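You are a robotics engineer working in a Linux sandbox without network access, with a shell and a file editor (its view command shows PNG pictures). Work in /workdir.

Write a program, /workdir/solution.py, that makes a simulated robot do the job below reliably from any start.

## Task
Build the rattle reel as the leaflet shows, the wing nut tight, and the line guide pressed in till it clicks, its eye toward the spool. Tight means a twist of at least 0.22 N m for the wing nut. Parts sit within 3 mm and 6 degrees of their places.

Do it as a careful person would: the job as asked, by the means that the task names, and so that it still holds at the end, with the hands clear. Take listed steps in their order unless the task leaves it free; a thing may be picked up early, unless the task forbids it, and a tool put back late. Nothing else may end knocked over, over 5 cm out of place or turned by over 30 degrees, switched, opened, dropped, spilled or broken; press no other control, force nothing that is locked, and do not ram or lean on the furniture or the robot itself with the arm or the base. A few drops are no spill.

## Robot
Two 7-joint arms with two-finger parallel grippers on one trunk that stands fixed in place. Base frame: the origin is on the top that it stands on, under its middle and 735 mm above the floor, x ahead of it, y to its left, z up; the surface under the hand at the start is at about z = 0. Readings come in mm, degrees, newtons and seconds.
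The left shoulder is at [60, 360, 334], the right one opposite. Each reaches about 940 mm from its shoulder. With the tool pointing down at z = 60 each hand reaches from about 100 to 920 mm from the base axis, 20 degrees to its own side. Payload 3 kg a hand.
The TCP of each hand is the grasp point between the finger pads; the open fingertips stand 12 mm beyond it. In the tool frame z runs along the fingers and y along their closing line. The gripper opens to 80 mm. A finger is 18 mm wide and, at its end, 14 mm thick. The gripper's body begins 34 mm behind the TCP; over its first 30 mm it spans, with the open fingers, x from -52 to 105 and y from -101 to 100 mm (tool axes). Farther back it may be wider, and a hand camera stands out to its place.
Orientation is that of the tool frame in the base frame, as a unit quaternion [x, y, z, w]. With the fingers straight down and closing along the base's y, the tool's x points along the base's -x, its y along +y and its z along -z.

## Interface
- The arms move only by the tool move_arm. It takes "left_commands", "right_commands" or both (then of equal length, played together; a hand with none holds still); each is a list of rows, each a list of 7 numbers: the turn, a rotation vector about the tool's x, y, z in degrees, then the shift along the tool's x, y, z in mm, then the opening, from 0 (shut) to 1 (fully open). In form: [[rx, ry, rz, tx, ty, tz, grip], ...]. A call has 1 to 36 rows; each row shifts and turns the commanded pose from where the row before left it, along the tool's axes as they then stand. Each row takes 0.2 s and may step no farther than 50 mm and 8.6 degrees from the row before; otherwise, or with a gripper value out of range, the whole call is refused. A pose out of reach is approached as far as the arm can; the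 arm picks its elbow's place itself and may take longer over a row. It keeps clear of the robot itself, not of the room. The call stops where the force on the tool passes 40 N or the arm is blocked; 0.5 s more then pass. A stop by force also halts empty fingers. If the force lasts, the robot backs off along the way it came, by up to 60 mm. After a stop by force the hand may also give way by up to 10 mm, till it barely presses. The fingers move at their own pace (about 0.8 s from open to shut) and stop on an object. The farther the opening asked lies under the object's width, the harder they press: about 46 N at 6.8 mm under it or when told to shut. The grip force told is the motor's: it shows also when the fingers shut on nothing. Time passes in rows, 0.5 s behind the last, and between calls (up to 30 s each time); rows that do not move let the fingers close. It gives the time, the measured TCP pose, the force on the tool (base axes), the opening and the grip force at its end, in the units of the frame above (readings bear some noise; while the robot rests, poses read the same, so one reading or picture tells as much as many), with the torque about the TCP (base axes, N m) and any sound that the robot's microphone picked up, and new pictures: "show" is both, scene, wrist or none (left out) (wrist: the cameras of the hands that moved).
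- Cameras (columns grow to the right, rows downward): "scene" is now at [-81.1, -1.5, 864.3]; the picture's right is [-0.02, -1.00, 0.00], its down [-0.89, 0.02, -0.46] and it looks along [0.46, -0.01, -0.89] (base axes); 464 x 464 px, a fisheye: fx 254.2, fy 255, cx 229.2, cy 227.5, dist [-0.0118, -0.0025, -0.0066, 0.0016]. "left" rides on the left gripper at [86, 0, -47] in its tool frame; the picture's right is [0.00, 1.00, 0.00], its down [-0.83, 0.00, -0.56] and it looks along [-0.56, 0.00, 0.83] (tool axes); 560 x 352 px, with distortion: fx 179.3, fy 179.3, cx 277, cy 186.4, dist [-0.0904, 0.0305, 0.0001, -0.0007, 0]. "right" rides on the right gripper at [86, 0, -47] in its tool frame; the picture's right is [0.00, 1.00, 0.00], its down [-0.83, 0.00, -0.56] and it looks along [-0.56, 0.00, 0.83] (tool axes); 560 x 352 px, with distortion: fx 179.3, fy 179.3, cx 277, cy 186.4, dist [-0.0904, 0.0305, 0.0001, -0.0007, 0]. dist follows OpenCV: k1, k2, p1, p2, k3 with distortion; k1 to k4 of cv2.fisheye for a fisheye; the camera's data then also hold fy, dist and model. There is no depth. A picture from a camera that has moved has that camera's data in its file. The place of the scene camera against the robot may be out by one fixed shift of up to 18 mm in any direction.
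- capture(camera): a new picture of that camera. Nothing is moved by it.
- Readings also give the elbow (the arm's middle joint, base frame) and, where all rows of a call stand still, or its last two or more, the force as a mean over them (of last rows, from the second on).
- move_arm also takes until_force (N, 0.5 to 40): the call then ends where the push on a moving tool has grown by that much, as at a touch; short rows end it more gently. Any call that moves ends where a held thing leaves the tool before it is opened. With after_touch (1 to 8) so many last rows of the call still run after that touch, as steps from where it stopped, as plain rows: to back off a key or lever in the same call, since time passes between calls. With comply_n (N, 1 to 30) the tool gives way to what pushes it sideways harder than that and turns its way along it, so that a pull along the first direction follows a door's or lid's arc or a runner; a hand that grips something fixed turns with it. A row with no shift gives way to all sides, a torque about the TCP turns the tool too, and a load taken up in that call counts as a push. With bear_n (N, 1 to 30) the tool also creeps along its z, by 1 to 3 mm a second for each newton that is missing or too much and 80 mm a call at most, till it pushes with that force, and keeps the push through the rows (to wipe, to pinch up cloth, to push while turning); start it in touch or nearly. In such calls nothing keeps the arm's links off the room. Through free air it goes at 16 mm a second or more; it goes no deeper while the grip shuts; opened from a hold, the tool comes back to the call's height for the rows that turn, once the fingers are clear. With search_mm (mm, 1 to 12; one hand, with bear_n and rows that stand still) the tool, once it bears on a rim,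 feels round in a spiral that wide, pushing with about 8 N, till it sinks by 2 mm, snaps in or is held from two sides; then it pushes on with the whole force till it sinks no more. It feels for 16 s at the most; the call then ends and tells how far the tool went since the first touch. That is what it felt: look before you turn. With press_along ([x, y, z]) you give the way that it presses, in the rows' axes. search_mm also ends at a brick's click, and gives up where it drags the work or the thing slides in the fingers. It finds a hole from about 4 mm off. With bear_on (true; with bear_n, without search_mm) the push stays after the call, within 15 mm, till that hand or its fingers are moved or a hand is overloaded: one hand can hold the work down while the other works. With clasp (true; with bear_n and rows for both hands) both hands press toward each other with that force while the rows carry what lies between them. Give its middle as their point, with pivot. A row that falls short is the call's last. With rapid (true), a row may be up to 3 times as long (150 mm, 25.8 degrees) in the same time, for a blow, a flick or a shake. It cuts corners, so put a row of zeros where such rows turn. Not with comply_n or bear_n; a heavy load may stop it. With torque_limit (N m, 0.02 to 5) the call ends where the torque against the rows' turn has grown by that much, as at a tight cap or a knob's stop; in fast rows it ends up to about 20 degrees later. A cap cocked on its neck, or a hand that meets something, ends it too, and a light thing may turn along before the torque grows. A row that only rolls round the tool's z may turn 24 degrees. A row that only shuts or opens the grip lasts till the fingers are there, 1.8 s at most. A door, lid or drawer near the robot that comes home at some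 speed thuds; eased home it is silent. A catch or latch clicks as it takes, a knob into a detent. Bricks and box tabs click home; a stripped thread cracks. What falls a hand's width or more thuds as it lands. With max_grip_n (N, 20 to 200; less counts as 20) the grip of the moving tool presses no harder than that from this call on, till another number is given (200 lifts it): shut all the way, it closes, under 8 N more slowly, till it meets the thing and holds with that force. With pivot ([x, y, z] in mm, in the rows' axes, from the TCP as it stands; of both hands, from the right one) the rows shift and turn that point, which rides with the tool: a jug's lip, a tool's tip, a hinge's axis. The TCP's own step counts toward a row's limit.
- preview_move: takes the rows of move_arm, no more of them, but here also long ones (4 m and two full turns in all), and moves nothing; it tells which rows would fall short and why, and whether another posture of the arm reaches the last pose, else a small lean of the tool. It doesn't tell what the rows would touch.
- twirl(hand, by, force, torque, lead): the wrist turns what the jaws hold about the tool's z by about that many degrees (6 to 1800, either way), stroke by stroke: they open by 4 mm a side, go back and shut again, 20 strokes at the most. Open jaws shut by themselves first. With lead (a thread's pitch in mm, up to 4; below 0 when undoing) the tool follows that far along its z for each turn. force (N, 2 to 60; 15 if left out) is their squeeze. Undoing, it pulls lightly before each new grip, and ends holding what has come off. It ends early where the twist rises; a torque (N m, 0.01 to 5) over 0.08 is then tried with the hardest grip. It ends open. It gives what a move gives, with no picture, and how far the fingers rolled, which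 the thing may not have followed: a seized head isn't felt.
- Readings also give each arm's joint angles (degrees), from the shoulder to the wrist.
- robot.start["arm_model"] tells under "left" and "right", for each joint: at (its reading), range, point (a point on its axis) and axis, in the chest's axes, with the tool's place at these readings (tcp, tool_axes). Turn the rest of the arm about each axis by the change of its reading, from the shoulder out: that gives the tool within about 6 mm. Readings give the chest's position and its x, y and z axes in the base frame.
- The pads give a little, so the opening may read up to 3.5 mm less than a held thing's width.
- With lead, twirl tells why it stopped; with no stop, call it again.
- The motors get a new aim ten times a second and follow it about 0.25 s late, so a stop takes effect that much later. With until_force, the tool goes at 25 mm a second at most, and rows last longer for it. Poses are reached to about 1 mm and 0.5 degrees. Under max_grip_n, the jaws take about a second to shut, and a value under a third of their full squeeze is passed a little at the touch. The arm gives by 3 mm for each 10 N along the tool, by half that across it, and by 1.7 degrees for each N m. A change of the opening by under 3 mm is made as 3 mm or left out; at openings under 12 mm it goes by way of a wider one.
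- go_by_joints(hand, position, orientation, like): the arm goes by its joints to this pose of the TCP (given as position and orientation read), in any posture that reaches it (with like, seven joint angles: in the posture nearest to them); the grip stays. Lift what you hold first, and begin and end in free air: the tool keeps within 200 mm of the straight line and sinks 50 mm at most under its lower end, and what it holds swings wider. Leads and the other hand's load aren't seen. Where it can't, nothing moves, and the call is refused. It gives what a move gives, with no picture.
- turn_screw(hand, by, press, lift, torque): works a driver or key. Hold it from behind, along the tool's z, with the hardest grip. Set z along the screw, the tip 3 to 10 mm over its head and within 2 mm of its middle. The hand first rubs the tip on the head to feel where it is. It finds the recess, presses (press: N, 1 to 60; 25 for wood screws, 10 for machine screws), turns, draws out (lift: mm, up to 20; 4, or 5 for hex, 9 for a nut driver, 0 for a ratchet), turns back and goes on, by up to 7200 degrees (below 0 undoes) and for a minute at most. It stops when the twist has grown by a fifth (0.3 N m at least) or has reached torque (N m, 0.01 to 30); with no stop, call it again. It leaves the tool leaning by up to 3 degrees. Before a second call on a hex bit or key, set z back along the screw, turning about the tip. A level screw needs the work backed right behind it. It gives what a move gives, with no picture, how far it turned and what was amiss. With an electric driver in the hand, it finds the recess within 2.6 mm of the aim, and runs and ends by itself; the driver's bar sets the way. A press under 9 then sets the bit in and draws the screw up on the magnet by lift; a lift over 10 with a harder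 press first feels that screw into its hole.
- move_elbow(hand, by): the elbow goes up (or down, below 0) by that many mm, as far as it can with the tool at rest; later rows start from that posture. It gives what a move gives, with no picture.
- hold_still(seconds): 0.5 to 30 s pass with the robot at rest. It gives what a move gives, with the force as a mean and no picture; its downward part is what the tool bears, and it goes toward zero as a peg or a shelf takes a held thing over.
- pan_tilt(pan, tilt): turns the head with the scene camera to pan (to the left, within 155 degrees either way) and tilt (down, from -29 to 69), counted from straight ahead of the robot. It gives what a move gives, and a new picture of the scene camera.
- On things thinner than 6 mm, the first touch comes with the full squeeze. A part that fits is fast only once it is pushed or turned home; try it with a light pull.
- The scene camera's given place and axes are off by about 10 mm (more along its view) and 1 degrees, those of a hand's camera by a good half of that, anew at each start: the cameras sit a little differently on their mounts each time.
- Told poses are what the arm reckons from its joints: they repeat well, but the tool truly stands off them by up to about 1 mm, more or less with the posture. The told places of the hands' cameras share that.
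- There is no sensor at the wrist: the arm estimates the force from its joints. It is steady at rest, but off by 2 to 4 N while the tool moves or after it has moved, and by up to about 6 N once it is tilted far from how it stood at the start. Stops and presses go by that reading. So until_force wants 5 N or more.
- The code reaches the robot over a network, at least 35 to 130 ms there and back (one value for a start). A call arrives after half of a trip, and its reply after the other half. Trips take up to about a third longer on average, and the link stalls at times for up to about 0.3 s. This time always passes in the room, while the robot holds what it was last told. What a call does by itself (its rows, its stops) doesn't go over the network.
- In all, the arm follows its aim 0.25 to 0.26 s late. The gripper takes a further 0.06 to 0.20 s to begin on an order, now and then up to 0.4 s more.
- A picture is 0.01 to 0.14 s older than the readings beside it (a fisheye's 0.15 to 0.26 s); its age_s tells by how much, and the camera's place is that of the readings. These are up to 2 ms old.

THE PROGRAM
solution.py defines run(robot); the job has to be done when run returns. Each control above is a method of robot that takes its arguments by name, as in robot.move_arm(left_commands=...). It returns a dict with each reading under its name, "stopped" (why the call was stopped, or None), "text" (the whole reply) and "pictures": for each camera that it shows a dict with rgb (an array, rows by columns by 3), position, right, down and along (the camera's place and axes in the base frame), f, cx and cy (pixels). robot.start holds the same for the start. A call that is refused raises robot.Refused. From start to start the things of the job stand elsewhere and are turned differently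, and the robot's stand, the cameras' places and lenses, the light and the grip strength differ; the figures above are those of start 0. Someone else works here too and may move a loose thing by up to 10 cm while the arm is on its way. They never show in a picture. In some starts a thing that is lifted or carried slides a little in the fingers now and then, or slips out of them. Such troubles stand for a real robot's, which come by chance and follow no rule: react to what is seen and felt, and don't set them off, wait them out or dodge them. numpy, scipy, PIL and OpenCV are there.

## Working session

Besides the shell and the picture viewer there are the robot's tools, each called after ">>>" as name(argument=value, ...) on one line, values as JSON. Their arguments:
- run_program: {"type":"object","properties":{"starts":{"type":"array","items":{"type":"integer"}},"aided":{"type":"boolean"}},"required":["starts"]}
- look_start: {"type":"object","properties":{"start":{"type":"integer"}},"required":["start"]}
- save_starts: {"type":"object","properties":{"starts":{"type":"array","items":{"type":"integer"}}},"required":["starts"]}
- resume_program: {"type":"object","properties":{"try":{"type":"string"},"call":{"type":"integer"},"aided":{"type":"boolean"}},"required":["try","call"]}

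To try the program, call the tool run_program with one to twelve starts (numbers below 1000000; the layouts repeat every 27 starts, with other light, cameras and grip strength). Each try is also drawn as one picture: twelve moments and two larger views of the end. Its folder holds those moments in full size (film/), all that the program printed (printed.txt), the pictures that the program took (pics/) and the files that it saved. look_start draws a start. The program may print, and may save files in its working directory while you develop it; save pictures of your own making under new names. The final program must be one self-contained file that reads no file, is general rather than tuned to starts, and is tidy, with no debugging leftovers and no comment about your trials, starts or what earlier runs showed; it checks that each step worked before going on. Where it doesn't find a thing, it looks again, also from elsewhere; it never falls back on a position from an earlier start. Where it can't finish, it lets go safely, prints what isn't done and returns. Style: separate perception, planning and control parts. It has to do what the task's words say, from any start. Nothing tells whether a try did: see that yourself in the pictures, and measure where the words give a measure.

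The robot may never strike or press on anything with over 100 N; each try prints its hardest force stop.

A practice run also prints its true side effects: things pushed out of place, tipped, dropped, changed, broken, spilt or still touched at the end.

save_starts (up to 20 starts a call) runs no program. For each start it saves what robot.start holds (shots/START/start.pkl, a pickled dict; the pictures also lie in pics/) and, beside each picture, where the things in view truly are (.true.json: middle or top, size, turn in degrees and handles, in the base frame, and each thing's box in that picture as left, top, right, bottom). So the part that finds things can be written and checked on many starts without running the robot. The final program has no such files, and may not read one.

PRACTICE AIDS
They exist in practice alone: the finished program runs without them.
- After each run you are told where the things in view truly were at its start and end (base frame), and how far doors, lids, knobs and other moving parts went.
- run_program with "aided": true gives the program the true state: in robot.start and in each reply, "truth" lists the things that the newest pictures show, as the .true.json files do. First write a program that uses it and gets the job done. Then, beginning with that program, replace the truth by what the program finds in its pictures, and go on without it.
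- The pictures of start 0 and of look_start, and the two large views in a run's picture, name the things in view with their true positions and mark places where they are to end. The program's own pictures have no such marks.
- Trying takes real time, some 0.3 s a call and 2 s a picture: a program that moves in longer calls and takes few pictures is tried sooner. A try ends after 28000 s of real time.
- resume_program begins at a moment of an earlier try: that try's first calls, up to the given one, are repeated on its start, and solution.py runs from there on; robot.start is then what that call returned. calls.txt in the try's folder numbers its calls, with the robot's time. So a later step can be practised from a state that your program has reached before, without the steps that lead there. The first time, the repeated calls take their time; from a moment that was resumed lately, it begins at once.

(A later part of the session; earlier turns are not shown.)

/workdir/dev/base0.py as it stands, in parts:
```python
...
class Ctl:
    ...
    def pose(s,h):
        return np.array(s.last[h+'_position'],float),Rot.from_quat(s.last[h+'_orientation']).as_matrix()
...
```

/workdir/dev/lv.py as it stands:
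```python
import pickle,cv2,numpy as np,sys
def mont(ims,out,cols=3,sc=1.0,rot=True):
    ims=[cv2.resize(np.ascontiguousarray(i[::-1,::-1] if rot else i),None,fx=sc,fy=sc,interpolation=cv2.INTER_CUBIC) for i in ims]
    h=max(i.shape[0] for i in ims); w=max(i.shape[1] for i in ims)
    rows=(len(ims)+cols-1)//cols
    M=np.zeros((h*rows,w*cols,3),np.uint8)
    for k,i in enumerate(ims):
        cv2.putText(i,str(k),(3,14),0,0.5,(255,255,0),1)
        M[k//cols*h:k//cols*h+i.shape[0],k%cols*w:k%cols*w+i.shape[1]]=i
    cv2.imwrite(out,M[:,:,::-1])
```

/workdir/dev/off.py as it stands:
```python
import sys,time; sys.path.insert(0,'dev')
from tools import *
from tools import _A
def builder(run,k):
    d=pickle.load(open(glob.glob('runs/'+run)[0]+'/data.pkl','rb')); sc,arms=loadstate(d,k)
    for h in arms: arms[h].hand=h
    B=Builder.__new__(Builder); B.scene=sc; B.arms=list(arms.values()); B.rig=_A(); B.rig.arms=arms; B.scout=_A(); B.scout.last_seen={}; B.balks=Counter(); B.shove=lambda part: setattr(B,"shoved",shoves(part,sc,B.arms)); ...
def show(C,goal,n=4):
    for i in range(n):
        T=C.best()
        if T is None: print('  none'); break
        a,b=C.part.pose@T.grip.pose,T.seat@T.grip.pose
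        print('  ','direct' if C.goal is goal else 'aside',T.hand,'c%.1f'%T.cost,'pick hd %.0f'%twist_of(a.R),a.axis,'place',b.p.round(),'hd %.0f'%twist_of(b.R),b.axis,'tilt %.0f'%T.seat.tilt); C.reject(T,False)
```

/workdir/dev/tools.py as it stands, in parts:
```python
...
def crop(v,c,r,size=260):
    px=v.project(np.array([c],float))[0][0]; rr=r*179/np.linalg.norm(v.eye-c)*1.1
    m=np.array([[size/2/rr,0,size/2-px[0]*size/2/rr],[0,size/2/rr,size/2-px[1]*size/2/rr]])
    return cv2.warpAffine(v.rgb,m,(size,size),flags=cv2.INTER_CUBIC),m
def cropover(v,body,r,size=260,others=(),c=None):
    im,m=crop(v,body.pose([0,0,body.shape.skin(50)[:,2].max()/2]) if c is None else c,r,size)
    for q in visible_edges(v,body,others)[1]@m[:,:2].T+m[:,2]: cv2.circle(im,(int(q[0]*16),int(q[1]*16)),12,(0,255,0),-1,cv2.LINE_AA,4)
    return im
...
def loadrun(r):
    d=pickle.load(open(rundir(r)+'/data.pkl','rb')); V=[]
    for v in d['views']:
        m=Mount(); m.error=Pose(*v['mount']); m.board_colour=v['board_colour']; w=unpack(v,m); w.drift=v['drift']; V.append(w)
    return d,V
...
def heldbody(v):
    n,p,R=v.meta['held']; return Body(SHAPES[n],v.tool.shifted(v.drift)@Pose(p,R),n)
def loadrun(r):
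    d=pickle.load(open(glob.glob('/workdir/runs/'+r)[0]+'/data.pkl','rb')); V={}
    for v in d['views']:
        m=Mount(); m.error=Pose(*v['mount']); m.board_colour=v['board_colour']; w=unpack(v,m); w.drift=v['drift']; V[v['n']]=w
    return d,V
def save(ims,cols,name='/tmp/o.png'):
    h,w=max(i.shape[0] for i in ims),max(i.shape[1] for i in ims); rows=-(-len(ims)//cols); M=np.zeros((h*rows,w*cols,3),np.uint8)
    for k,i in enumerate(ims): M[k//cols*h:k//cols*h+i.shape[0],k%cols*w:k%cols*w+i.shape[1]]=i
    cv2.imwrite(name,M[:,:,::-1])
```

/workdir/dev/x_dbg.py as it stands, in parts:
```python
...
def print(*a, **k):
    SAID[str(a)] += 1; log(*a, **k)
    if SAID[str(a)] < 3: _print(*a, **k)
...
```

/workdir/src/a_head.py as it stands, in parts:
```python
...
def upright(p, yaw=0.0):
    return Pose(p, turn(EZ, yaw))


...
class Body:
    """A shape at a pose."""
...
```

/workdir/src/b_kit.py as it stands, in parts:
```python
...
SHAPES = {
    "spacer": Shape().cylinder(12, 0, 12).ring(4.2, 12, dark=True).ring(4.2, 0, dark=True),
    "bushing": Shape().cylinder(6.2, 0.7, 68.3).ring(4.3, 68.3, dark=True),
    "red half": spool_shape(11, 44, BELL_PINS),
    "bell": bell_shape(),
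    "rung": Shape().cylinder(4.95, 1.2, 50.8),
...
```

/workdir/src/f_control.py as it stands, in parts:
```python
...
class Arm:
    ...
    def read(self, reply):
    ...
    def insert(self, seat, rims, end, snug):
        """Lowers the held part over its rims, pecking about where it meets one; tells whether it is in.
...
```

>>> run_program(starts=[297,298,299,300,301,302,303,304,305,306,307,308], aided=true)

```text
start 297: the program ran to its end; ended at 1645 s after 1019 calls; force stops 0; side effects: none; picture: runs/063_start297/film.png
truly, at the start (base frame, mm): spool bushing middle [377.0, -111.0, 47.0], turned -45.0 degrees; red spool half middle [176.0, -250.0, 31.0], turned -33.0 degrees; cream spool half middle [238.0, 26.0, 24.0], turned -45.0 degrees; reel bell middle [479.0, -337.0, 21.0], turned 136.0 degrees; reel bell middle [469.0, -466.0, 9.0], turned -80.0 degrees; reel bell middle [635.0, -277.0, 9.0], turned -77.0 degrees; spool rung middle [451.0, -249.0, 42.0], turned -45.0 degrees; spool rung middle [487.0, -284.0, 42.0], turned -45.0 degrees; spool rung middle [522.0, -320.0, 42.0], turned -45.0 degrees; spool rung middle [490.0, -210.0, 42.0], turned -45.0 degrees; spool rung middle [525.0, -245.0, 42.0], turned -45.0 degrees; spool rung middle [561.0, -281.0, 42.0], turned -45.0 degrees; drag washer middle [419.0, -153.0, 22.0], turned -45.0 degrees; wing nut middle [497.0, -428.0, 10.0], turned 123.0 degrees; line guide middle [430.0, -411.0, 49.0], turned -45.0 degrees; reel leaflet middle [503.0, 30.0, 133.0], turned -47.0 degrees
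truly, at the end (base frame, mm): red spool half middle [303.0, -215.0, 65.0], turned -46.0 degrees; cream spool half middle [303.0, -214.0, 99.0], turned -47.0 degrees; spool rung middle [314.0, -178.0, 73.0], turned -45.0 degrees; spool rung middle [277.0, -187.0, 73.0], turned -47.0 degrees; spool rung middle [340.0, -206.0, 73.0], turned -121.0 degrees; spool rung middle [292.0, -251.0, 73.0], turned -111.0 degrees; spool rung middle [266.0, -224.0, 73.0], turned -62.0 degrees; spool rung middle [329.0, -242.0, 73.0], turned -85.0 degrees; drag washer middle [303.0, -215.0, 113.0], turned -30.0 degrees; wing nut middle [303.0, -214.0, 125.0], turned -169.0 degrees; reel leaflet middle [503.0, 30.0, 133.0], turned -47.0 degrees
  ELBOW left [420.8 263.1 430.3] [ 70.2 -47.1 -40.5 134.3 -27.8  86.3  27.5] [ 33.  -34.3 -14.3 135.8  -8.   78.8   8. ] True
Trying again: the fingers missed the spacer.
  ELBOW left [ 301.1 -215.3  186.6] [ -1.8  52.9  69.6 114.1 -26.3  42.4 -67.3] [  34.2   25.2   29.2  113.9   28.1   42.8 -102.7] True
  screwed True 2214 0.12
END call 1019 t 1645 short 137 0

start 298: the program ran to its end; ended at 1096 s after 653 calls; force stops 0; side effects: none; picture: runs/063_start298/film.png
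truly, at the start (base frame, mm): spool spacer middle [149.0, -185.0, 18.0], turned -154.0 degrees; spool bushing middle [377.0, -111.0, 47.0], turned -45.0 degrees; red spool half middle [293.0, -30.0, 34.0], turned 34.0 degrees; cream spool half middle [178.0, 69.0, 24.0], turned -49.0 degrees; reel bell middle [535.0, -192.0, 21.0], turned 104.0 degrees; reel bell middle [310.0, -346.0, 21.0], turned -41.0 degrees; reel bell middle [269.0, -358.0, 9.0], turned 109.0 degrees; spool rung middle [451.0, -249.0, 42.0], turned -45.0 degrees; spool rung middle [487.0, -284.0, 42.0], turned -45.0 degrees; spool rung middle [522.0, -320.0, 42.0], turned -45.0 degrees; spool rung middle [490.0, -210.0, 42.0], turned -45.0 degrees; spool rung middle [525.0, -245.0, 42.0], turned -45.0 degrees; spool rung middle [561.0, -281.0, 42.0], turned -45.0 degrees; drag washer middle [419.0, -153.0, 22.0], turned -45.0 degrees; wing nut middle [399.0, -471.0, 10.0], turned 147.0 degrees; line guide middle [430.0, -411.0, 49.0], turned -45.0 degrees
truly, at the end (base frame, mm): red spool half middle [303.0, -215.0, 65.0], turned 75.0 degrees; cream spool half middle [303.0, -215.0, 99.0], turned -45.0 degrees; spool rung middle [313.0, -178.0, 73.0], turned -44.0 degrees; spool rung middle [294.0, -252.0, 73.0], turned -59.0 degrees; spool rung middle [340.0, -205.0, 73.0], turned -130.0 degrees; spool rung middle [267.0, -225.0, 73.0], turned -106.0 degrees; spool rung middle [277.0, -188.0, 73.0], turned -44.0 degrees; spool rung middle [330.0, -242.0, 73.0], turned -146.0 degrees; drag washer middle [304.0, -215.0, 113.0], turned 44.0 degrees; wing nut middle [304.0, -215.0, 125.0], turned 79.0 degrees; line guide middle [248.0, -158.0, 52.0], turned -45.0 degrees
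Trying again: the bell has slid too far in the fingers.
Trying again: the bell isn't where it was.
Trying again: no bell lies where a hand can take it.
The bell was felt to go in, but can't be seen there.
  screwed True 2236 0.04
END call 653 t 1096 short 0 0

start 299: the program ran to its end; ended at 980 s after 606 calls; force stops 0; side effects: none; picture: runs/063_start299/film.png
truly, at the start (base frame, mm): spool bushing middle [377.0, -111.0, 47.0], turned -45.0 degrees; red spool half middle [98.0, -134.0, 34.0], turned -145.0 degrees; cream spool half middle [181.0, 23.0, 24.0], turned -179.0 degrees; reel bell middle [447.0, -351.0, 21.0], turned -158.0 degrees; reel bell middle [278.0, -351.0, 7.0], turned -29.0 degrees; reel bell middle [487.0, -441.0, 9.0], turned -96.0 degrees; spool rung middle [451.0, -249.0, 42.0], turned -45.0 degrees; spool rung middle [487.0, -284.0, 42.0], turned -45.0 degrees; spool rung middle [522.0, -320.0, 42.0], turned -45.0 degrees; spool rung middle [490.0, -210.0, 42.0], turned -45.0 degrees; spool rung middle [525.0, -245.0, 42.0], turned -45.0 degrees; spool rung middle [561.0, -281.0, 42.0], turned -45.0 degrees; drag washer middle [419.0, -153.0, 22.0], turned -45.0 degrees; wing nut middle [598.0, -257.0, 22.0], turned -41.0 degrees; line guide middle [430.0, -411.0, 49.0], turned -45.0 degrees; reel leaflet middle [530.0, 1.0, 133.0], turned -47.0 degrees
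truly, at the end (base frame, mm): red spool half middle [303.0, -216.0, 65.0], turned -166.0 degrees; cream spool half middle [304.0, -216.0, 99.0], turned -165.0 degrees; spool rung middle [314.0, -179.0, 73.0], turned -46.0 degrees; spool rung middle [277.0, -189.0, 73.0], turned -61.0 degrees; spool rung middle [340.0, -206.0, 73.0], turned -133.0 degrees; spool rung middle [293.0, -252.0, 73.0], turned -108.0 degrees; spool rung middle [267.0, -226.0, 73.0], turned -46.0 degrees; spool rung middle [330.0, -243.0, 73.0], turned -60.0 degrees; drag washer middle [304.0, -216.0, 113.0], turned -76.0 degrees; wing nut middle [304.0, -215.0, 125.0], turned 18.0 degrees; line guide middle [248.0, -158.0, 52.0], turned -43.0 degrees
Trying again: the bell has slid too far in the fingers.
  screwed True 2220 -0.02
END call 606 t 980 short 0 0

start 300: the program ran to its end; ended at 942 s after 558 calls; force stops 0; side effects: none; picture: runs/063_start300/film.png
truly, at the start (base frame, mm): spool spacer middle [327.0, -105.0, 18.0], turned 92.0 degrees; spool bushing middle [377.0, -111.0, 47.0], turned -45.0 degrees; red spool half middle [144.0, -69.0, 34.0], turned -45.0 degrees; cream spool half middle [251.0, 12.0, 24.0], turned 63.0 degrees; reel bell middle [345.0, -359.0, 21.0], turned 97.0 degrees; reel bell middle [593.0, -319.0, 7.0], turned -118.0 degrees; reel bell middle [393.0, -189.0, 21.0], turned -91.0 degrees; spool rung middle [451.0, -249.0, 42.0], turned -45.0 degrees; spool rung middle [487.0, -284.0, 42.0], turned -45.0 degrees; spool rung middle [522.0, -320.0, 42.0], turned -45.0 degrees; spool rung middle [490.0, -210.0, 42.0], turned -45.0 degrees; spool rung middle [525.0, -245.0, 42.0], turned -45.0 degrees; spool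 rung middle [561.0, -281.0, 42.0], turned -45.0 degrees; drag washer middle [419.0, -153.0, 22.0], turned -45.0 degrees; line guide middle [430.0, -411.0, 49.0], turned -45.0 degrees; reel leaflet middle [512.0, 18.0, 133.0], turned -43.0 degrees
truly, at the end (base frame, mm): red spool half middle [302.0, -215.0, 65.0], turned -42.0 degrees; cream spool half middle [302.0, -214.0, 99.0], turned 18.0 degrees; reel bell middle [295.0, -193.0, 64.0], turned 132.0 degrees; reel bell middle [288.0, -231.0, 64.0], turned 158.0 degrees; spool rung middle [310.0, -177.0, 73.0], turned -41.0 degrees; spool rung middle [338.0, -202.0, 73.0], turned -117.0 degrees; spool rung middle [266.0, -227.0, 73.0], turned -102.0 degrees; spool rung middle [274.0, -189.0, 73.0], turned -42.0 degrees; drag washer middle [302.0, -214.0, 113.0], turned -34.0 degrees; wing nut middle [303.0, -214.0, 125.0], turned 77.0 degrees; line guide middle [247.0, -157.0, 52.0], turned -53.0 degrees; reel leaflet middle [512.0, 18.0, 133.0], turned -43.0 degrees
  REACH 119 time: 221.1 | left_position: [421.7, 263.4, 429.5] | left_orientation: [0.131, 0.991, 0.002, -0.007] | left_wrist_force: [-1.4, 1.8, 0.1] | left_wrist_torque: [-0.22, -0.23, 0.05] | left_width: 20.9 | left_grasp_
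  ELBOW right [291.7 -74.6 124.7] [ 128.7   34.7  -36.3  156.3   92.4  -30.9 -174.6] [ 126.4   33.7  -34.5  156.4   91.5  -32.2 -174.4] True
  REACH 120 time: 221.9 | left_position: [421.7, 263.4, 429.4] | left_orientation: [0.131, 0.991, 0.002, -0.008] | left_wrist_force: [-1.4, 1.9, 0.1] | left_wrist_torque: [-0.23, -0.22, 0.06] | left_width: 20.9 | left_grasp_
  STOP 120 [291.9 -74.5 102.7] reach
Trying again: the arm didn't get there with the bell.
  screwed True 2224 0.08
END call 558 t 942 short 12 0

start 301: the program ran to its end; ended at 996 s after 589 calls; force stops 0; side effects: none; picture: runs/063_start301/film.png
truly, at the start (base frame, mm): spool spacer middle [146.0, -94.0, 18.0], turned 60.0 degrees; spool bushing middle [377.0, -111.0, 47.0], turned -45.0 degrees; red spool half middle [168.0, -266.0, 29.0], turned -48.0 degrees; cream spool half middle [267.0, -8.0, 24.0], turned 48.0 degrees; reel bell middle [619.0, -227.0, 9.0], turned 103.0 degrees; reel bell middle [395.0, -190.0, 21.0], turned 75.0 degrees; reel bell middle [523.0, -182.0, 21.0], turned 110.0 degrees; spool rung middle [451.0, -249.0, 42.0], turned -45.0 degrees; spool rung middle [487.0, -284.0, 42.0], turned -45.0 degrees; spool rung middle [522.0, -320.0, 42.0], turned -45.0 degrees; spool rung middle [490.0, -210.0, 42.0], turned -45.0 degrees; spool rung middle [525.0, -245.0, 42.0], turned -45.0 degrees; spool rung middle [561.0, -281.0, 42.0], turned -45.0 degrees; drag washer middle [419.0, -153.0, 22.0], turned -45.0 degrees; wing nut middle [205.0, -109.0, 22.0], turned 167.0 degrees; line guide middle [430.0, -411.0, 49.0], turned -45.0 degrees
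truly, at the end (base frame, mm): red spool half middle [302.0, -215.0, 65.0], turned 74.0 degrees; cream spool half middle [302.0, -215.0, 99.0], turned 14.0 degrees; spool rung middle [313.0, -178.0, 73.0], turned -45.0 degrees; spool rung middle [276.0, -187.0, 73.0], turned -61.0 degrees; spool rung middle [339.0, -206.0, 73.0], turned -135.0 degrees; spool rung middle [292.0, -251.0, 73.0], turned -108.0 degrees; spool rung middle [329.0, -242.0, 73.0], turned 165.0 degrees; drag washer middle [303.0, -215.0, 113.0], turned 12.0 degrees; wing nut middle [303.0, -214.0, 125.0], turned 49.0 degrees; line guide middle [247.0, -157.0, 52.0], turned -45.0 degrees; reel leaflet middle [496.0, 23.0, 133.0], turned -46.0 degrees
Trying again: the red half has slid too far in the fingers.
Trying again: the fingers missed the red half.
  screwed True 2236 -0.16
END call 589 t 996 short 3 0

start 302: the program ran to its end; ended at 922 s after 575 calls; force stops 0; side effects: none; picture: runs/063_start302/film.png
truly, at the start (base frame, mm): spool spacer middle [320.0, -19.0, 18.0], turned 29.0 degrees; spool bushing middle [377.0, -111.0, 47.0], turned -45.0 degrees; red spool half middle [144.0, -69.0, 34.0], turned -45.0 degrees; cream spool half middle [238.0, 26.0, 24.0], turned -45.0 degrees; reel bell middle [336.0, -397.0, 9.0], turned 113.0 degrees; reel bell middle [554.0, -369.0, 9.0], turned -18.0 degrees; reel bell middle [467.0, -452.0, 9.0], turned 113.0 degrees; spool rung middle [451.0, -249.0, 42.0], turned -45.0 degrees; spool rung middle [487.0, -284.0, 42.0], turned -45.0 degrees; spool rung middle [522.0, -320.0, 42.0], turned -45.0 degrees; spool rung middle [490.0, -210.0, 42.0], turned -45.0 degrees; spool rung middle [525.0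, -245.0, 42.0], turned -45.0 degrees; spool rung middle [561.0, -281.0, 42.0], turned -45.0 degrees; drag washer middle [419.0, -153.0, 22.0], turned -45.0 degrees; wing nut middle [245.0, -256.0, 22.0], turned -33.0 degrees; line guide middle [430.0, -411.0, 49.0], turned -45.0 degrees
truly, at the end (base frame, mm): red spool half middle [303.0, -216.0, 65.0], turned 74.0 degrees; cream spool half middle [302.0, -216.0, 99.0], turned -106.0 degrees; spool rung middle [266.0, -225.0, 73.0], turned -64.0 degrees; spool rung middle [292.0, -253.0, 73.0], turned -65.0 degrees; spool rung middle [276.0, -188.0, 73.0], turned -61.0 degrees; spool rung middle [329.0, -244.0, 73.0], turned -46.0 degrees; spool rung middle [339.0, -207.0, 73.0], turned -106.0 degrees; spool rung middle [313.0, -179.0, 73.0], turned -41.0 degrees; drag washer middle [303.0, -215.0, 113.0], turned 27.0 degrees; wing nut middle [304.0, -215.0, 125.0], turned 116.0 degrees; line guide middle [248.0, -158.0, 52.0], turned -45.0 degrees; reel leaflet middle [520.0, 9.0, 133.0], turned -43.0 degrees
Trying again: the red half isn't where it was.
Trying again: the fingers missed the red half.
  screwed True 2228 0.07
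END call 575 t 922 short 0 0

start 303: the program ran to its end; ended at 1004 s after 604 calls; force stops 0; side effects: none; picture: runs/063_start303/film.png
truly, at the start (base frame, mm): spool spacer middle [339.0, -129.0, 18.0], turned -168.0 degrees; spool bushing middle [377.0, -111.0, 47.0], turned -45.0 degrees; red spool half middle [144.0, -69.0, 34.0], turned -45.0 degrees; cream spool half middle [238.0, 26.0, 24.0], turned -45.0 degrees; reel bell middle [171.0, -267.0, 7.0], turned -179.0 degrees; reel bell middle [380.0, -60.0, 21.0], turned -138.0 degrees; reel bell middle [301.0, -409.0, 9.0], turned -159.0 degrees; spool rung middle [451.0, -249.0, 42.0], turned -45.0 degrees; spool rung middle [487.0, -284.0, 42.0], turned -45.0 degrees; spool rung middle [522.0, -320.0, 42.0], turned -45.0 degrees; spool rung middle [490.0, -210.0, 42.0], turned -45.0 degrees; spool rung middle [525.0, -245.0, 42.0], turned -45.0 degrees; spool rung middle [561.0, -281.0, 42.0], turned -45.0 degrees; drag washer middle [419.0, -153.0, 22.0], turned -45.0 degrees; wing nut middle [327.0, -371.0, 22.0], turned 62.0 degrees; line guide middle [430.0, -411.0, 49.0], turned -45.0 degrees
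truly, at the end (base frame, mm): red spool half middle [303.0, -215.0, 65.0], turned -46.0 degrees; cream spool half middle [303.0, -214.0, 99.0], turned -47.0 degrees; reel bell middle [297.0, -193.0, 64.0], turned -40.0 degrees; spool rung middle [314.0, -178.0, 73.0], turned -46.0 degrees; spool rung middle [266.0, -224.0, 73.0], turned -107.0 degrees; spool rung middle [277.0, -187.0, 73.0], turned -44.0 degrees; drag washer middle [303.0, -215.0, 113.0], turned -3.0 degrees; wing nut middle [303.0, -214.0, 125.0], turned -77.0 degrees; line guide middle [247.0, -157.0, 52.0], turned -44.0 degrees; reel leaflet middle [504.0, 27.0, 133.0], turned -45.0 degrees
  screwed True 2211 0.25
Trying again: the guide has slid too far in the fingers.
END call 604 t 1004 short 0 0

start 304: the program ran to its end; ended at 1046 s after 590 calls; force stops 0; side effects: none; picture: runs/063_start304/film.png
truly, at the start (base frame, mm): spool spacer middle [449.0, -107.0, 18.0], turned 44.0 degrees; spool bushing middle [377.0, -111.0, 47.0], turned -45.0 degrees; red spool half middle [224.0, -312.0, 30.0], turned -63.0 degrees; cream spool half middle [193.0, -2.0, 24.0], turned -71.0 degrees; reel bell middle [345.0, -447.0, 7.0], turned -78.0 degrees; reel bell middle [405.0, -242.0, 21.0], turned -53.0 degrees; spool rung middle [451.0, -249.0, 42.0], turned -45.0 degrees; spool rung middle [487.0, -284.0, 42.0], turned -45.0 degrees; spool rung middle [522.0, -320.0, 42.0], turned -45.0 degrees; spool rung middle [490.0, -210.0, 42.0], turned -45.0 degrees; spool rung middle [525.0, -245.0, 42.0], turned -45.0 degrees; spool rung middle [561.0, -281.0, 42.0], turned -45.0 degrees; drag washer middle [419.0, -153.0, 22.0], turned -45.0 degrees; wing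 nut middle [410.0, -304.0, 22.0], turned 91.0 degrees; line guide middle [430.0, -411.0, 49.0], turned -45.0 degrees; reel leaflet middle [500.0, 13.0, 133.0], turned -45.0 degrees
truly, at the end (base frame, mm): red spool half middle [302.0, -215.0, 65.0], turned -46.0 degrees; cream spool half middle [303.0, -215.0, 99.0], turned -105.0 degrees; spool rung middle [292.0, -252.0, 73.0], turned -45.0 degrees; spool rung middle [276.0, -188.0, 73.0], turned -92.0 degrees; spool rung middle [339.0, -206.0, 73.0], turned -151.0 degrees; spool rung middle [312.0, -179.0, 73.0], turned -19.0 degrees; spool rung middle [266.0, -225.0, 73.0], turned -56.0 degrees; spool rung middle [329.0, -242.0, 73.0], turned -165.0 degrees; drag washer middle [303.0, -215.0, 113.0], turned -16.0 degrees; wing nut middle [303.0, -215.0, 125.0], turned 171.0 degrees; line guide middle [247.0, -157.0, 52.0], turned -43.0 degrees; reel leaflet middle [500.0, 13.0, 133.0], turned -45.0 degrees
Trying again: the bell isn't where it was.
Trying again: the bell isn't where it was.
  screwed True 2234 -0.18
END call 590 t 1046 short 0 0

start 305: the program ran to its end; ended at 968 s after 580 calls; force stops 0; side effects: none; picture: runs/063_start305/film.png
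truly, at the start (base frame, mm): spool spacer middle [298.0, -104.0, 18.0], turned 158.0 degrees; spool bushing middle [377.0, -111.0, 47.0], turned -45.0 degrees; red spool half middle [84.0, -117.0, 34.0], turned -75.0 degrees; cream spool half middle [210.0, 36.0, 24.0], turned -173.0 degrees; reel bell middle [499.0, -160.0, 21.0], turned -64.0 degrees; reel bell middle [651.0, -296.0, 9.0], turned -45.0 degrees; reel bell middle [573.0, -366.0, 9.0], turned -25.0 degrees; spool rung middle [451.0, -249.0, 42.0], turned -45.0 degrees; spool rung middle [487.0, -284.0, 42.0], turned -45.0 degrees; spool rung middle [522.0, -320.0, 42.0], turned -45.0 degrees; spool rung middle [490.0, -210.0, 42.0], turned -45.0 degrees; spool rung middle [525.0, -245.0, 42.0], turned -45.0 degrees; spool rung middle [561.0, -281.0, 42.0], turned -45.0 degrees; drag washer middle [419.0, -153.0, 22.0], turned -45.0 degrees; wing nut middle [215.0, -301.0, 7.0], turned 122.0 degrees; line guide middle [430.0, -411.0, 49.0], turned -45.0 degrees
truly, at the end (base frame, mm): red spool half middle [303.0, -214.0, 65.0], turned 74.0 degrees; cream spool half middle [303.0, -214.0, 99.0], turned -166.0 degrees; spool rung middle [340.0, -205.0, 73.0], turned -60.0 degrees; spool rung middle [276.0, -186.0, 73.0], turned -61.0 degrees; spool rung middle [329.0, -241.0, 73.0], turned -59.0 degrees; spool rung middle [292.0, -251.0, 73.0], turned -109.0 degrees; spool rung middle [314.0, -178.0, 73.0], turned -88.0 degrees; drag washer middle [303.0, -214.0, 113.0], turned -7.0 degrees; wing nut middle [303.0, -214.0, 125.0], turned 49.0 degrees; line guide middle [247.0, -157.0, 52.0], turned -45.0 degrees; reel leaflet middle [509.0, 19.0, 133.0], turned -42.0 degrees
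  screwed True 2268 -0.3
END call 580 t 968 short 0 0

start 306: the program ran to its end; ended at 910 s after 514 calls; force stops 0; side effects: none; picture: runs/063_start306/film.png
truly, at the start (base frame, mm): spool spacer middle [294.0, -387.0, 6.0], turned 127.0 degrees; spool bushing middle [377.0, -111.0, 47.0], turned -45.0 degrees; red spool half middle [125.0, -203.0, 30.0], turned -31.0 degrees; cream spool half middle [240.0, -7.0, 24.0], turned 134.0 degrees; reel bell middle [609.0, -371.0, 9.0], turned 36.0 degrees; reel bell middle [376.0, -475.0, 9.0], turned 100.0 degrees; reel bell middle [599.0, -268.0, 21.0], turned -101.0 degrees; spool rung middle [451.0, -249.0, 42.0], turned -45.0 degrees; spool rung middle [486.0, -284.0, 42.0], turned -45.0 degrees; spool rung middle [522.0, -320.0, 42.0], turned -45.0 degrees; spool rung middle [490.0, -210.0, 42.0], turned -45.0 degrees; spool rung middle [525.0, -245.0, 42.0], turned -45.0 degrees; spool rung middle [561.0, -281.0, 42.0], turned -45.0 degrees; drag washer middle [419.0, -153.0, 22.0], turned -45.0 degrees; wing nut middle [250.0, -364.0, 10.0], turned -41.0 degrees; line guide middle [430.0, -412.0, 49.0], turned -45.0 degrees
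truly, at the end (base frame, mm): red spool half middle [303.0, -215.0, 65.0], turned -47.0 degrees; cream spool half middle [303.0, -215.0, 99.0], turned 133.0 degrees; spool rung middle [314.0, -179.0, 73.0], turned -48.0 degrees; spool rung middle [277.0, -187.0, 73.0], turned -63.0 degrees; spool rung middle [328.0, -243.0, 73.0], turned 180.0 degrees; spool rung middle [291.0, -251.0, 73.0], turned -95.0 degrees; spool rung middle [266.0, -223.0, 73.0], turned -48.0 degrees; spool rung middle [339.0, -207.0, 73.0], turned -107.0 degrees; drag washer middle [303.0, -215.0, 113.0], turned -18.0 degrees; wing nut middle [304.0, -215.0, 125.0], turned -121.0 degrees; line guide middle [248.0, -158.0, 52.0], turned -45.0 degrees; reel leaflet middle [517.0, 11.0, 133.0], turned -42.0 degrees
  screwed True 2240 0.07
END call 514 t 910 short 0 0

start 307: the program ran to its end; ended at 962 s after 560 calls; force stops 0; side effects: none; picture: runs/063_start307/film.png
truly, at the start (base frame, mm): spool spacer middle [629.0, -215.0, 6.0], turned -51.0 degrees; spool bushing middle [377.0, -111.0, 47.0], turned -45.0 degrees; red spool half middle [76.0, -115.0, 34.0], turned -158.0 degrees; cream spool half middle [194.0, 84.0, 24.0], turned 134.0 degrees; reel bell middle [332.0, -368.0, 21.0], turned -73.0 degrees; reel bell middle [438.0, -464.0, 9.0], turned 98.0 degrees; reel bell middle [504.0, -428.0, 9.0], turned 10.0 degrees; spool rung middle [451.0, -249.0, 42.0], turned -45.0 degrees; spool rung middle [487.0, -284.0, 42.0], turned -45.0 degrees; spool rung middle [522.0, -320.0, 42.0], turned -45.0 degrees; spool rung middle [490.0, -210.0, 42.0], turned -45.0 degrees; spool rung middle [525.0, -245.0, 42.0], turned -45.0 degrees;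 spool rung middle [561.0, -281.0, 42.0], turned -45.0 degrees; drag washer middle [419.0, -153.0, 22.0], turned -45.0 degrees; line guide middle [430.0, -411.0, 49.0], turned -45.0 degrees; reel leaflet middle [500.0, 13.0, 133.0], turned -45.0 degrees
truly, at the end (base frame, mm): red spool half middle [303.0, -214.0, 65.0], turned 76.0 degrees; cream spool half middle [303.0, -214.0, 99.0], turned 136.0 degrees; reel bell middle [297.0, -194.0, 64.0], turned 132.0 degrees; spool rung middle [340.0, -204.0, 73.0], turned -29.0 degrees; spool rung middle [266.0, -224.0, 73.0], turned -15.0 degrees; spool rung middle [312.0, -177.0, 73.0], turned -88.0 degrees; spool rung middle [276.0, -188.0, 73.0], turned -61.0 degrees; drag washer middle [303.0, -213.0, 113.0], turned 56.0 degrees; wing nut middle [303.0, -213.0, 125.0], turned 68.0 degrees; line guide middle [247.0, -157.0, 52.0], turned -53.0 degrees; reel leaflet middle [500.0, 13.0, 133.0], turned -45.0 degrees
  SHOVE left [ 147.2 -213.    13.2] [ 182.5 -248.4   13.2] [ 0.  0. -1.]
The bell was felt to go in, but can't be seen there.
  screwed True 2249 0.02
END call 560 t 962 short 0 0

start 308: the program ran to its end; ended at 1041 s after 639 calls; force stops 0; side effects: none; picture: runs/063_start308/film.png
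truly, at the start (base frame, mm): spool spacer middle [192.0, -129.0, 18.0], turned -110.0 degrees; spool bushing middle [377.0, -111.0, 47.0], turned -45.0 degrees; red spool half middle [105.0, -176.0, 31.0], turned -142.0 degrees; cream spool half middle [173.0, 67.0, 24.0], turned 134.0 degrees; reel bell middle [560.0, -344.0, 9.0], turned 24.0 degrees; reel bell middle [296.0, -47.0, 21.0], turned -35.0 degrees; reel bell middle [308.0, -304.0, 21.0], turned -142.0 degrees; spool rung middle [451.0, -249.0, 42.0], turned -45.0 degrees; spool rung middle [487.0, -284.0, 42.0], turned -45.0 degrees; spool rung middle [522.0, -320.0, 42.0], turned -45.0 degrees; spool rung middle [490.0, -210.0, 42.0], turned -45.0 degrees; spool rung middle [525.0, -245.0, 42.0], turned -45.0 degrees; spool rung middle [561.0, -281.0, 42.0], turned -45.0 degrees; drag washer middle [419.0, -153.0, 22.0], turned -45.0 degrees; wing nut middle [470.0, -163.0, 22.0], turned -153.0 degrees; line guide middle [430.0, -411.0, 49.0], turned -45.0 degrees
truly, at the end (base frame, mm): red spool half middle [302.0, -216.0, 65.0], turned -167.0 degrees; cream spool half middle [302.0, -216.0, 99.0], turned 133.0 degrees; spool rung middle [314.0, -180.0, 73.0], turned -46.0 degrees; spool rung middle [276.0, -189.0, 73.0], turned -63.0 degrees; spool rung middle [328.0, -244.0, 73.0], turned 179.0 degrees; spool rung middle [291.0, -253.0, 73.0], turned -109.0 degrees; spool rung middle [265.0, -225.0, 73.0], turned -80.0 degrees; spool rung middle [339.0, -208.0, 73.0], turned -122.0 degrees; drag washer middle [302.0, -216.0, 113.0], turned 43.0 degrees; wing nut middle [303.0, -216.0, 125.0], turned -123.0 degrees; line guide middle [247.0, -159.0, 52.0], turned -46.0 degrees
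  SHOVE right [ 447.6 -141.6   25.2] [ 482.9 -177.    25.2] [ 0.  0. -1.]
  SHOVE right [ 489.9 -175.6   26.6] [ 426.3 -111.9   26.6] [-0.1 -0.1 -1. ]
Trying again: the red half isn't where it was.
  screwed True 2244 -0.28
END call 639 t 1042 short 8 0
```

```bash
cd /workdir; for r in 063_start300 063_start307 063_start303 063_start299; do echo $r; grep -A14 "place_part guide" runs/$r/log.txt | cut -c1-200; done; grep -h -A9 "place_part guide" runs/05[0-9]*/log.txt runs/063*/log.txt | grep "seen" | sed 's/.*true//' | awk '{print $(NF-1)}' | sort | uniq -c
```

```text
063_start300
15 place_part guide call 533 t 899 short 12
 take l c2.5 lean 31 hd -89>-90 fall 0 agr 0.65 moved [ 0.   0.1 -0. ] w 11.8/13
 held 0.56 end 3.2 d [-0.5 -0.1 -0.4] [-3.6  1.3 -6.5] off [ 1.8 -0.3 -0.5] 
  ODD 551 ['heard: snap'] ['heard']
  press 22 [ 249.1 -152.9   56.7] True
 seen True 0.76 n164 [ 0.4  0.1 -0.2] true (array([-0.9,  0.3, -1. ]), -53.0, 0)
END call 558 t 942 short 12 0
063_start307
15 place_part guide call 534 t 917 short 0
 take l c2.5 lean 31 hd -88>-90 fall 0 agr 0.54 moved [-0.  -0.1 -0. ] w 12.0/13
 held 0.61 end 4.2 d [-0.3 -0.  -0.5] [-3.5 -0.7 -5.2] off [ 1.6 -1.3 -0.3] 
  press 22 [ 249.1 -153.1   58.8] False
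  ODD 553 ['heard: snap'] ['heard']
  press 30 [ 249.  -152.7   56.9] True
 seen True 0.81 n164 [-0.2  0.1 -0.3] true (array([-1. ,  0.2, -1.1]), -53.0, 0)
END call 560 t 962 short 0 0
063_start303
15 place_part guide call 559 t 940 short 0
 take l c2.5 lean 30 hd -88>-90 fall 0 agr 0.55 moved [ 0.   0.1 -0. ] w 12.2/13
Trying again: the guide has slid too far in the fingers.
  touch holding [0.5 0.2 1.8] F [-0.2  0.5  1. ]
15 place_part guide call 580 t 972 short 0
 take l c0.7 lean 10 hd -101>-45 fall 0 agr 0.76 moved [1.5 0.1 0. ] w 12.2/13
 held 0.56 end 3.0 d [-0.2  0.1 -1.2] [-0.2  0.1 -0.2] off [ 0.8  0.2 -0.2] 
  ODD 598 ['heard: snap'] ['heard']
  press 22 [ 247.1 -156.7   58.8] True
 seen True 0.76 n164 [ 0.1 -0.   0.4] true (array([-0.4, -0.1, -1.1]), -44.0, 0)
END call 604 t 1004 short 0 0
063_start299
15 place_part guide call 568 t 918 short 0
 take r c2.8 lean -42 hd 103>105 fall 0 agr 0.56 moved [-0.   0.2 -0. ] w 11.7/13
 held 0.41 end 3.0 d [ 0.1  0.  -0.4] [-0.8  1.   0.6] off [-0.3 -1.2 -1.3] 
  ODD 591 ['heard: snap'] ['heard']
  press 22 [ 247.  -153.4   56.2] True
 seen False 0.39 n141 [-0.3  0.1  0. ] true (array([-0.4,  0.2, -0.9]), -43.0, 0)
 seen False 0.38 n150 [-0.2  0.  -0. ] true (array([-0.4,  0.3, -0.9]), -43.0, 0)
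 seen True 0.52 n144 [ 0.1 -0.4  0.2] true (array([-0.4,  0.3, -0.9]), -43.0, 0)
END call 606 t 980 short 0 0
      1 -41.0,
      2 -42.0,
      8 -43.0,
      8 -44.0,
     15 -45.0,
      4 -46.0,
      1 -47.0,
      1 -48.0,
      1 -49.0,
      3 -53.0,
      1 -55.0,
```

```bash
cd /workdir; sed -n 60,120p dev/tools.py | cut -c1-240; grep -h -A9 "place_part guide" runs/05[0-9]*/log.txt runs/063*/log.txt | grep -E "take|held|seen True" | sed 's/ fall.*//; s/ off .*//; s/ seen.*true (array(.*), \(.*\), .*/ YAW \1/' | tr '\n' ' ' | sed 's/ take/\n/g' | cut -c1-150
```

```text
def load(f):
    d=pickle.load(open(f,'rb')); M={h:Mount() for h in HANDS}
    return d,M,[unpack(v,M[v['hand']]) for v in d['views']]
def show_mount(m): return 't',(CAMERA_IN_TOOL.R@m.error.p).round(2),'r',Rotation.from_matrix(m.error.R).as_rotvec(degrees=True).round(2)
def cal(s):
    d,M,V=load(f'/workdir/runs/010_start{s}/data.pkl'); c=pickle.load(open('/workdir/dev/cal.pkl','rb'))[s]
    for h in HANDS: M[h].error=Pose(*c[0][h])
    for v,dr in zip(V,c[1]): v.drift=dr
    sc=Scene(Pose(*c[2])); sc.bracket.pose=Pose(*c[3]); return d,sc,V
STARTS=[0,2,3,7,8,9,12,21,23,24]
def crop(v,c,r,size=260):
    px=v.project(np.array([c],float))[0][0]; rr=r*179/np.linalg.norm(v.eye-c)*1.1
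    m=np.array([[size/2/rr,0,size/2-px[0]*size/2/rr],[0,size/2/rr,size/2-px[1]*size/2/rr]])
    return cv2.warpAffine(v.rgb,m,(size,size),flags=cv2.INTER_CUBIC),m
def cropover(v,body,r,size=260,others=(),c=None):
    im,m=crop(v,body.pose([0,0,body.shape.skin(50)[:,2].max()/2]) if c is None else c,r,size)
    for q in visible_edges(v,body,others)[1]@m[:,:2].T+m[:,2]: cv2.circle(im,(int(q[0]*16),int(q[1]*16)),12,(0,255,0),-1,cv2.LINE_AA,4)
    return im
def true_bodies(d):
    out=[]
    for t in d['truth']:
        if t['name'] in NAMES:
            n=NAMES[t['name']]; b=Body(SHAPES[n],upright([*t['centre'][:2],t['centre'][2]-t['size'][2]/2],t['yaw']),n); b.t=t
            if t['tilt']<3: b.pose.p[2]=t['foot_top_z'][0]
            out.append(b)
    return out
def rundir(r): return glob.glob('/workdir/runs/%03d_start*'%int(r))[0]
def loadrun(r):
    d=pickle.load(open(rundir(r)+'/data.pkl','rb')); V=[]
    for v in d['views']:
        m=Mount(); m.error=Pose(*v['mount']); m.board_colour=v['board_colour']; w=unpack(v,m); w.drift=v['drift']; V.append(w)
    return d,V
class _A: pass
def loadstate(d,k):
    S=d['states'][k][1]; sc=Scene(Pose(*S['fixed'][0])); sc.bracket.pose=Pose(*S['fixed'][1]); sc.leaflet.pose=Pose(*S['fixed'][2])
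    sc.loose,sc.built=([Body(SHAPES[n],Pose(*p),n) for n,p in S[q]] for q in ('loose','built'))
    arms={}
    for h in HANDS:
        a=arms[h]=_A(); a.chain=Chain(S['model'],h); a.joints=a.chain.rest; a.parked=S['arms'][h][3]
    return sc,arms
def heldbody(v):
    n,p,R=v.meta['held']; return Body(SHAPES[n],v.tool.shifted(v.drift)@Pose(p,R),n)
def loadrun(r):
    d=pickle.load(open(glob.glob('/workdir/runs/'+r)[0]+'/data.pkl','rb')); V={}
    for v in d['views']:
        m=Mount(); m.error=Pose(*v['mount']); m.board_colour=v['board_colour']; w=unpack(v,m); w.drift=v['drift']; V[v['n']]=w
    return d,V
def save(ims,cols,name='/tmp/o.png'):
    h,w=max(i.shape[0] for i in ims),max(i.shape[1] for i in ims); rows=-(-len(ims)//cols); M=np.zeros((h*rows,w*cols,3),np.uint8)
    for k,i in enumerate(ims): M[k//cols*h:k//cols*h+i.shape[0],k%cols*w:k%cols*w+i.shape[1]]=i
    cv2.imwrite(name,M[:,:,::-1])

 r c2.8 lean -43 hd 103>105  held 0.58 end 3.0 d [ 0.2 -0.  -0.2] [-0.3  0.7  0.4]  YAW -43.0 
 r c2.8 lean -43 hd 108>105  held 0.52 end 3.0 d [ 0.3 -0.   0.3] [-4.2  0.1  4.3]  YAW -42.0 
 r c3.0 lean -42 hd 104>105  held 0.69 end 3.0 d [ 0.3  0.  -0.2] [ 0.2  0.1 -0.3]  YAW -45.0 
 r c2.8 lean -43 hd 106>105  held 0.65 end 3.0 d [ 0.6 -0.  -0.3] [-1.3  0.3  1.1]  YAW -45.0 
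 r c2.9 lean -43 hd 103>105  held 0.75 end 3.0 d [ 0.5  0.1 -0.2] [-1.1  0.4  1.2]  YAW -42.0 
 l c2.5 lean 30 hd -88>-90  held 0.79 end 3.0 d [-0.1 -0.1  0.4] [0.3 0.7 1.2]  YAW -46.0 
 r c2.8 lean -42 hd 106>105  held 0.67 end 3.0 d [ 0.5 -0.  -0.6] [-0.3  1.4  0.5]  YAW -45.0 
 r c2.8 lean -43 hd 104>105  held 0.57 end 3.0 d [-0.3 -0.  -0.4] [ 2.6 -0.5 -3.3]  YAW -48.0 
 l c2.5 lean 30 hd -89>-90 
 l c1.0 lean 0 hd -96>-46  held 0.74 end 3.0 d [ 0.2 -0.1 -0.9] [-0.2  0.7  0.3]  YAW -45.0 
 r c2.8 lean -42 hd 104>105  held 0.71 end 3.0 d [-0.1 -0.1 -0.5] [ 0.3  0.3 -0.7]  YAW -45.0 
 l c2.5 lean 30 hd -86>-89  held 0.69 end 3.0 d [-0.6  0.  -0. ] [1.  2.2 2.2]  YAW -46.0 
 l c2.5 lean 31 hd -85>-90  held 0.76 end 3.6 d [-0.5 -0.2 -0.6] [-3.3 -1.5 -4.6]  YAW -55.0 
 l c2.2 lean 30 hd -85>-90  held 0.78 end 3.0 d [-0.8  0.  -0.9] [ 0.5 -0.6  0.6]  YAW -49.0 
 r c2.8 lean -42 hd 105>105  held 0.75 end 3.0 d [ 0.  -0.1 -0.4] [-1.6  1.3  1.7] 
 r c2.8 lean -43 hd 100>105  held 0.68 end 3.0 d [ 0.1  0.1 -0.2] [ 2.6  0.9 -2.9]  YAW -44.0 
 l c2.5 lean 31 hd -88>-90  held 0.77 end 4.0 d [-0.6 -0.1 -0.4] [-3.4 -1.9 -5.5]  YAW -53.0 
 r c2.8 lean -42 hd 101>105  held 0.62 end 3.0 d [ 0.2 -0.   0.2] [ 0.3  0.7 -0. ]  YAW -41.0 
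 r c2.8 lean -42 hd 103>105  held 0.78 end 3.0 d [ 0.1 -0.1 -0.6] [ 0.6 -0.  -0.8]  YAW -44.0 
 r c2.8 lean -42 hd 101>105  held 0.78 end 3.0 d [ 0.  -0.1 -0.9] [ 2.6  0.2 -2.8]  YAW -44.0 
 r c2.8 lean -42 hd 102>105  held 0.75 end 3.0 d [-0.2  0.2 -0.2] [ 0.3 -0.6 -0.6]  YAW -43.0 
 l c2.5 lean 31 hd -89>-90  held 0.61 end 3.0 d [-0.5 -0.1  0.1] [-1.1  1.6 -0.1]  YAW -45.0 
 r c2.8 lean -42 hd 108>105  held 0.61 end 3.0 d [ 0.3  0.  -0.4] [-2.4  0.4  2.2]  YAW -45.0 
 r c2.6 lean -31 hd 87>90  held 0.78 end 3.0 d [ 0.1  0.  -0.4] [ 0.5  0.5 -0.6]  YAW -44.0 
 r c2.8 lean -42 hd 102>105  held 0.71 end 3.0 d [ 0.2  0.  -0.8] [ 3.  -0.5 -3.8]  YAW -47.0 
 r c2.8 lean -42 hd 101>105  held 0.80 end 3.0 d [-0.2 -0.1 -0.3] [ 1.9  0.1 -2.4]  YAW -45.0 
 r c2.8 lean -42 hd 103>106  held 0.65 end 3.0 d [-0.1  0.  -0.6] [ 0.9  1.4 -1.2]  YAW -44.0 
 r c2.8 lean -43 hd 104>105  held 0.66 end 3.0 d [-0.4  0.  -0.1] [ 0.6  0.9 -0.8]  YAW -46.0 
 r c2.8 lean -42 hd 103>105  held 0.41 end 3.0 d [ 0.1  0.  -0.6] [ 0.4 -0.  -0.3]  YAW -44.0 
 r c2.8 lean -42 hd 101>105  held 0.42 end 3.0 d [ 0.3 -0.2 -0.7] [ 2.5  1.3 -2.4]  YAW -45.0 
 r c2.8 lean -42 hd 103>105  held 0.41 end 3.0 d [ 0.1  0.  -0.4] [-0.8  1.   0.6]  YAW -43.0 
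 l c2.5 lean 31 hd -89>-90  held 0.56 end 3.2 d [-0.5 -0.1 -0.4] [-3.6  1.3 -6.5]  YAW -53.0 
 r c2.8 lean -42 hd 99>105  held 0.43 end 3.0 d [0.1 0.  0.4] [ 3.7  1.3 -4.5]  YAW -45.0 
 r c2.6 lean -30 hd 86>90  held 0.48 end 3.0 d [-0.2  0.1  0.1] [ 2.   1.  -3.6]  YAW -45.0 
 l c2.5 lean 30 hd -88>-90 
 l c0.7 lean 10 hd -101>-45  held 0.56 end 3.0 d [-0.2  0.1 -1.2] [-0.2  0.1 -0.2]  YAW -44.0 
 r c2.8 lean -42 hd 106>105  held 0.43 end 3.0 d [ 0.2  0.  -1. ] [-2.6  0.6  2.4]  YAW -43.0 
 r c2.8 lean -42 hd 102>105  held 0.50 end 3.0 d [-0.2  0.  -0.1] [ 0.6  0.2 -0.9]  YAW -45.0 
 r c2.8 lean -42 hd 103>105  held 0.38 end 3.0 d [-0.3 -0.  -0.6] [-0.   0.2 -0.2]  YAW -45.0 
 l c2.5 lean 31 hd -88>-90  held 0.61 end 4.2 d [-0.3 -0.  -0.5] [-3.5 -0.7 -5.2]  YAW -53.0 
 r c2.8 lean -42 hd 108>104  held 0.46 end 3.0 d [-0.5 -0.   0.3] [-1.7  0.3  1.8]  YAW -46.0 
```

```bash
cd /workdir; cat > dev/t.py <<'EOF'
from off import *
ims=[]
for run in ('063_start300','063_start307','063_start303','063_start299'):
    d,V=loadrun(run)
    vs=[v for v in V.values() if v.meta['held'] and v.meta['held'][0]=='guide']
    v=vs[0]; b=heldbody(v); print(run,v.meta['n'],b.pose.yaw,b.pose.tilt,[ (t['yaw'],t['tilt'],t['size']) for t in v.meta['truth'] if t['name']=='line guide'])
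    c=b.pose([0,0,45]); ims+= [crop(v,c,22,330)[0],cropover(v,b,22,330,c=c)]
    v=V[max(V)]; t=[t for t in v.meta['truth'] if t['name']=='line guide'][0]; b=Body(SHAPES['guide'],upright([*t['centre'][:2],22],t['yaw'])); c=b.pose([0,0,45]); ims+= [crop(v,c,22,330)[0],cropover(v,b,22,330,c=c)]
save(ims,4)
EOF
python3 -c "import sys,os;sys.path.insert(0,'dev');exec(open('dev/t.py').read())"
```

```text
063_start300 547 -45.24667283321808 0.13859457384998838 [(-46.0, 0, [13.0, 18.0, 61.0])]
063_start307 548 -44.655259281929155 0.15188274443264657 [(-47.0, 1, [13.0, 18.0, 61.0])]
063_start303 573 -44.84344663170292 0.1460669035100866 [(-46.0, 1, [13.0, 18.0, 61.0])]
063_start299 587 -45.67498173190342 0.030116698835580897 [(-44.0, 0, [13.0, 18.0, 61.0])]
```

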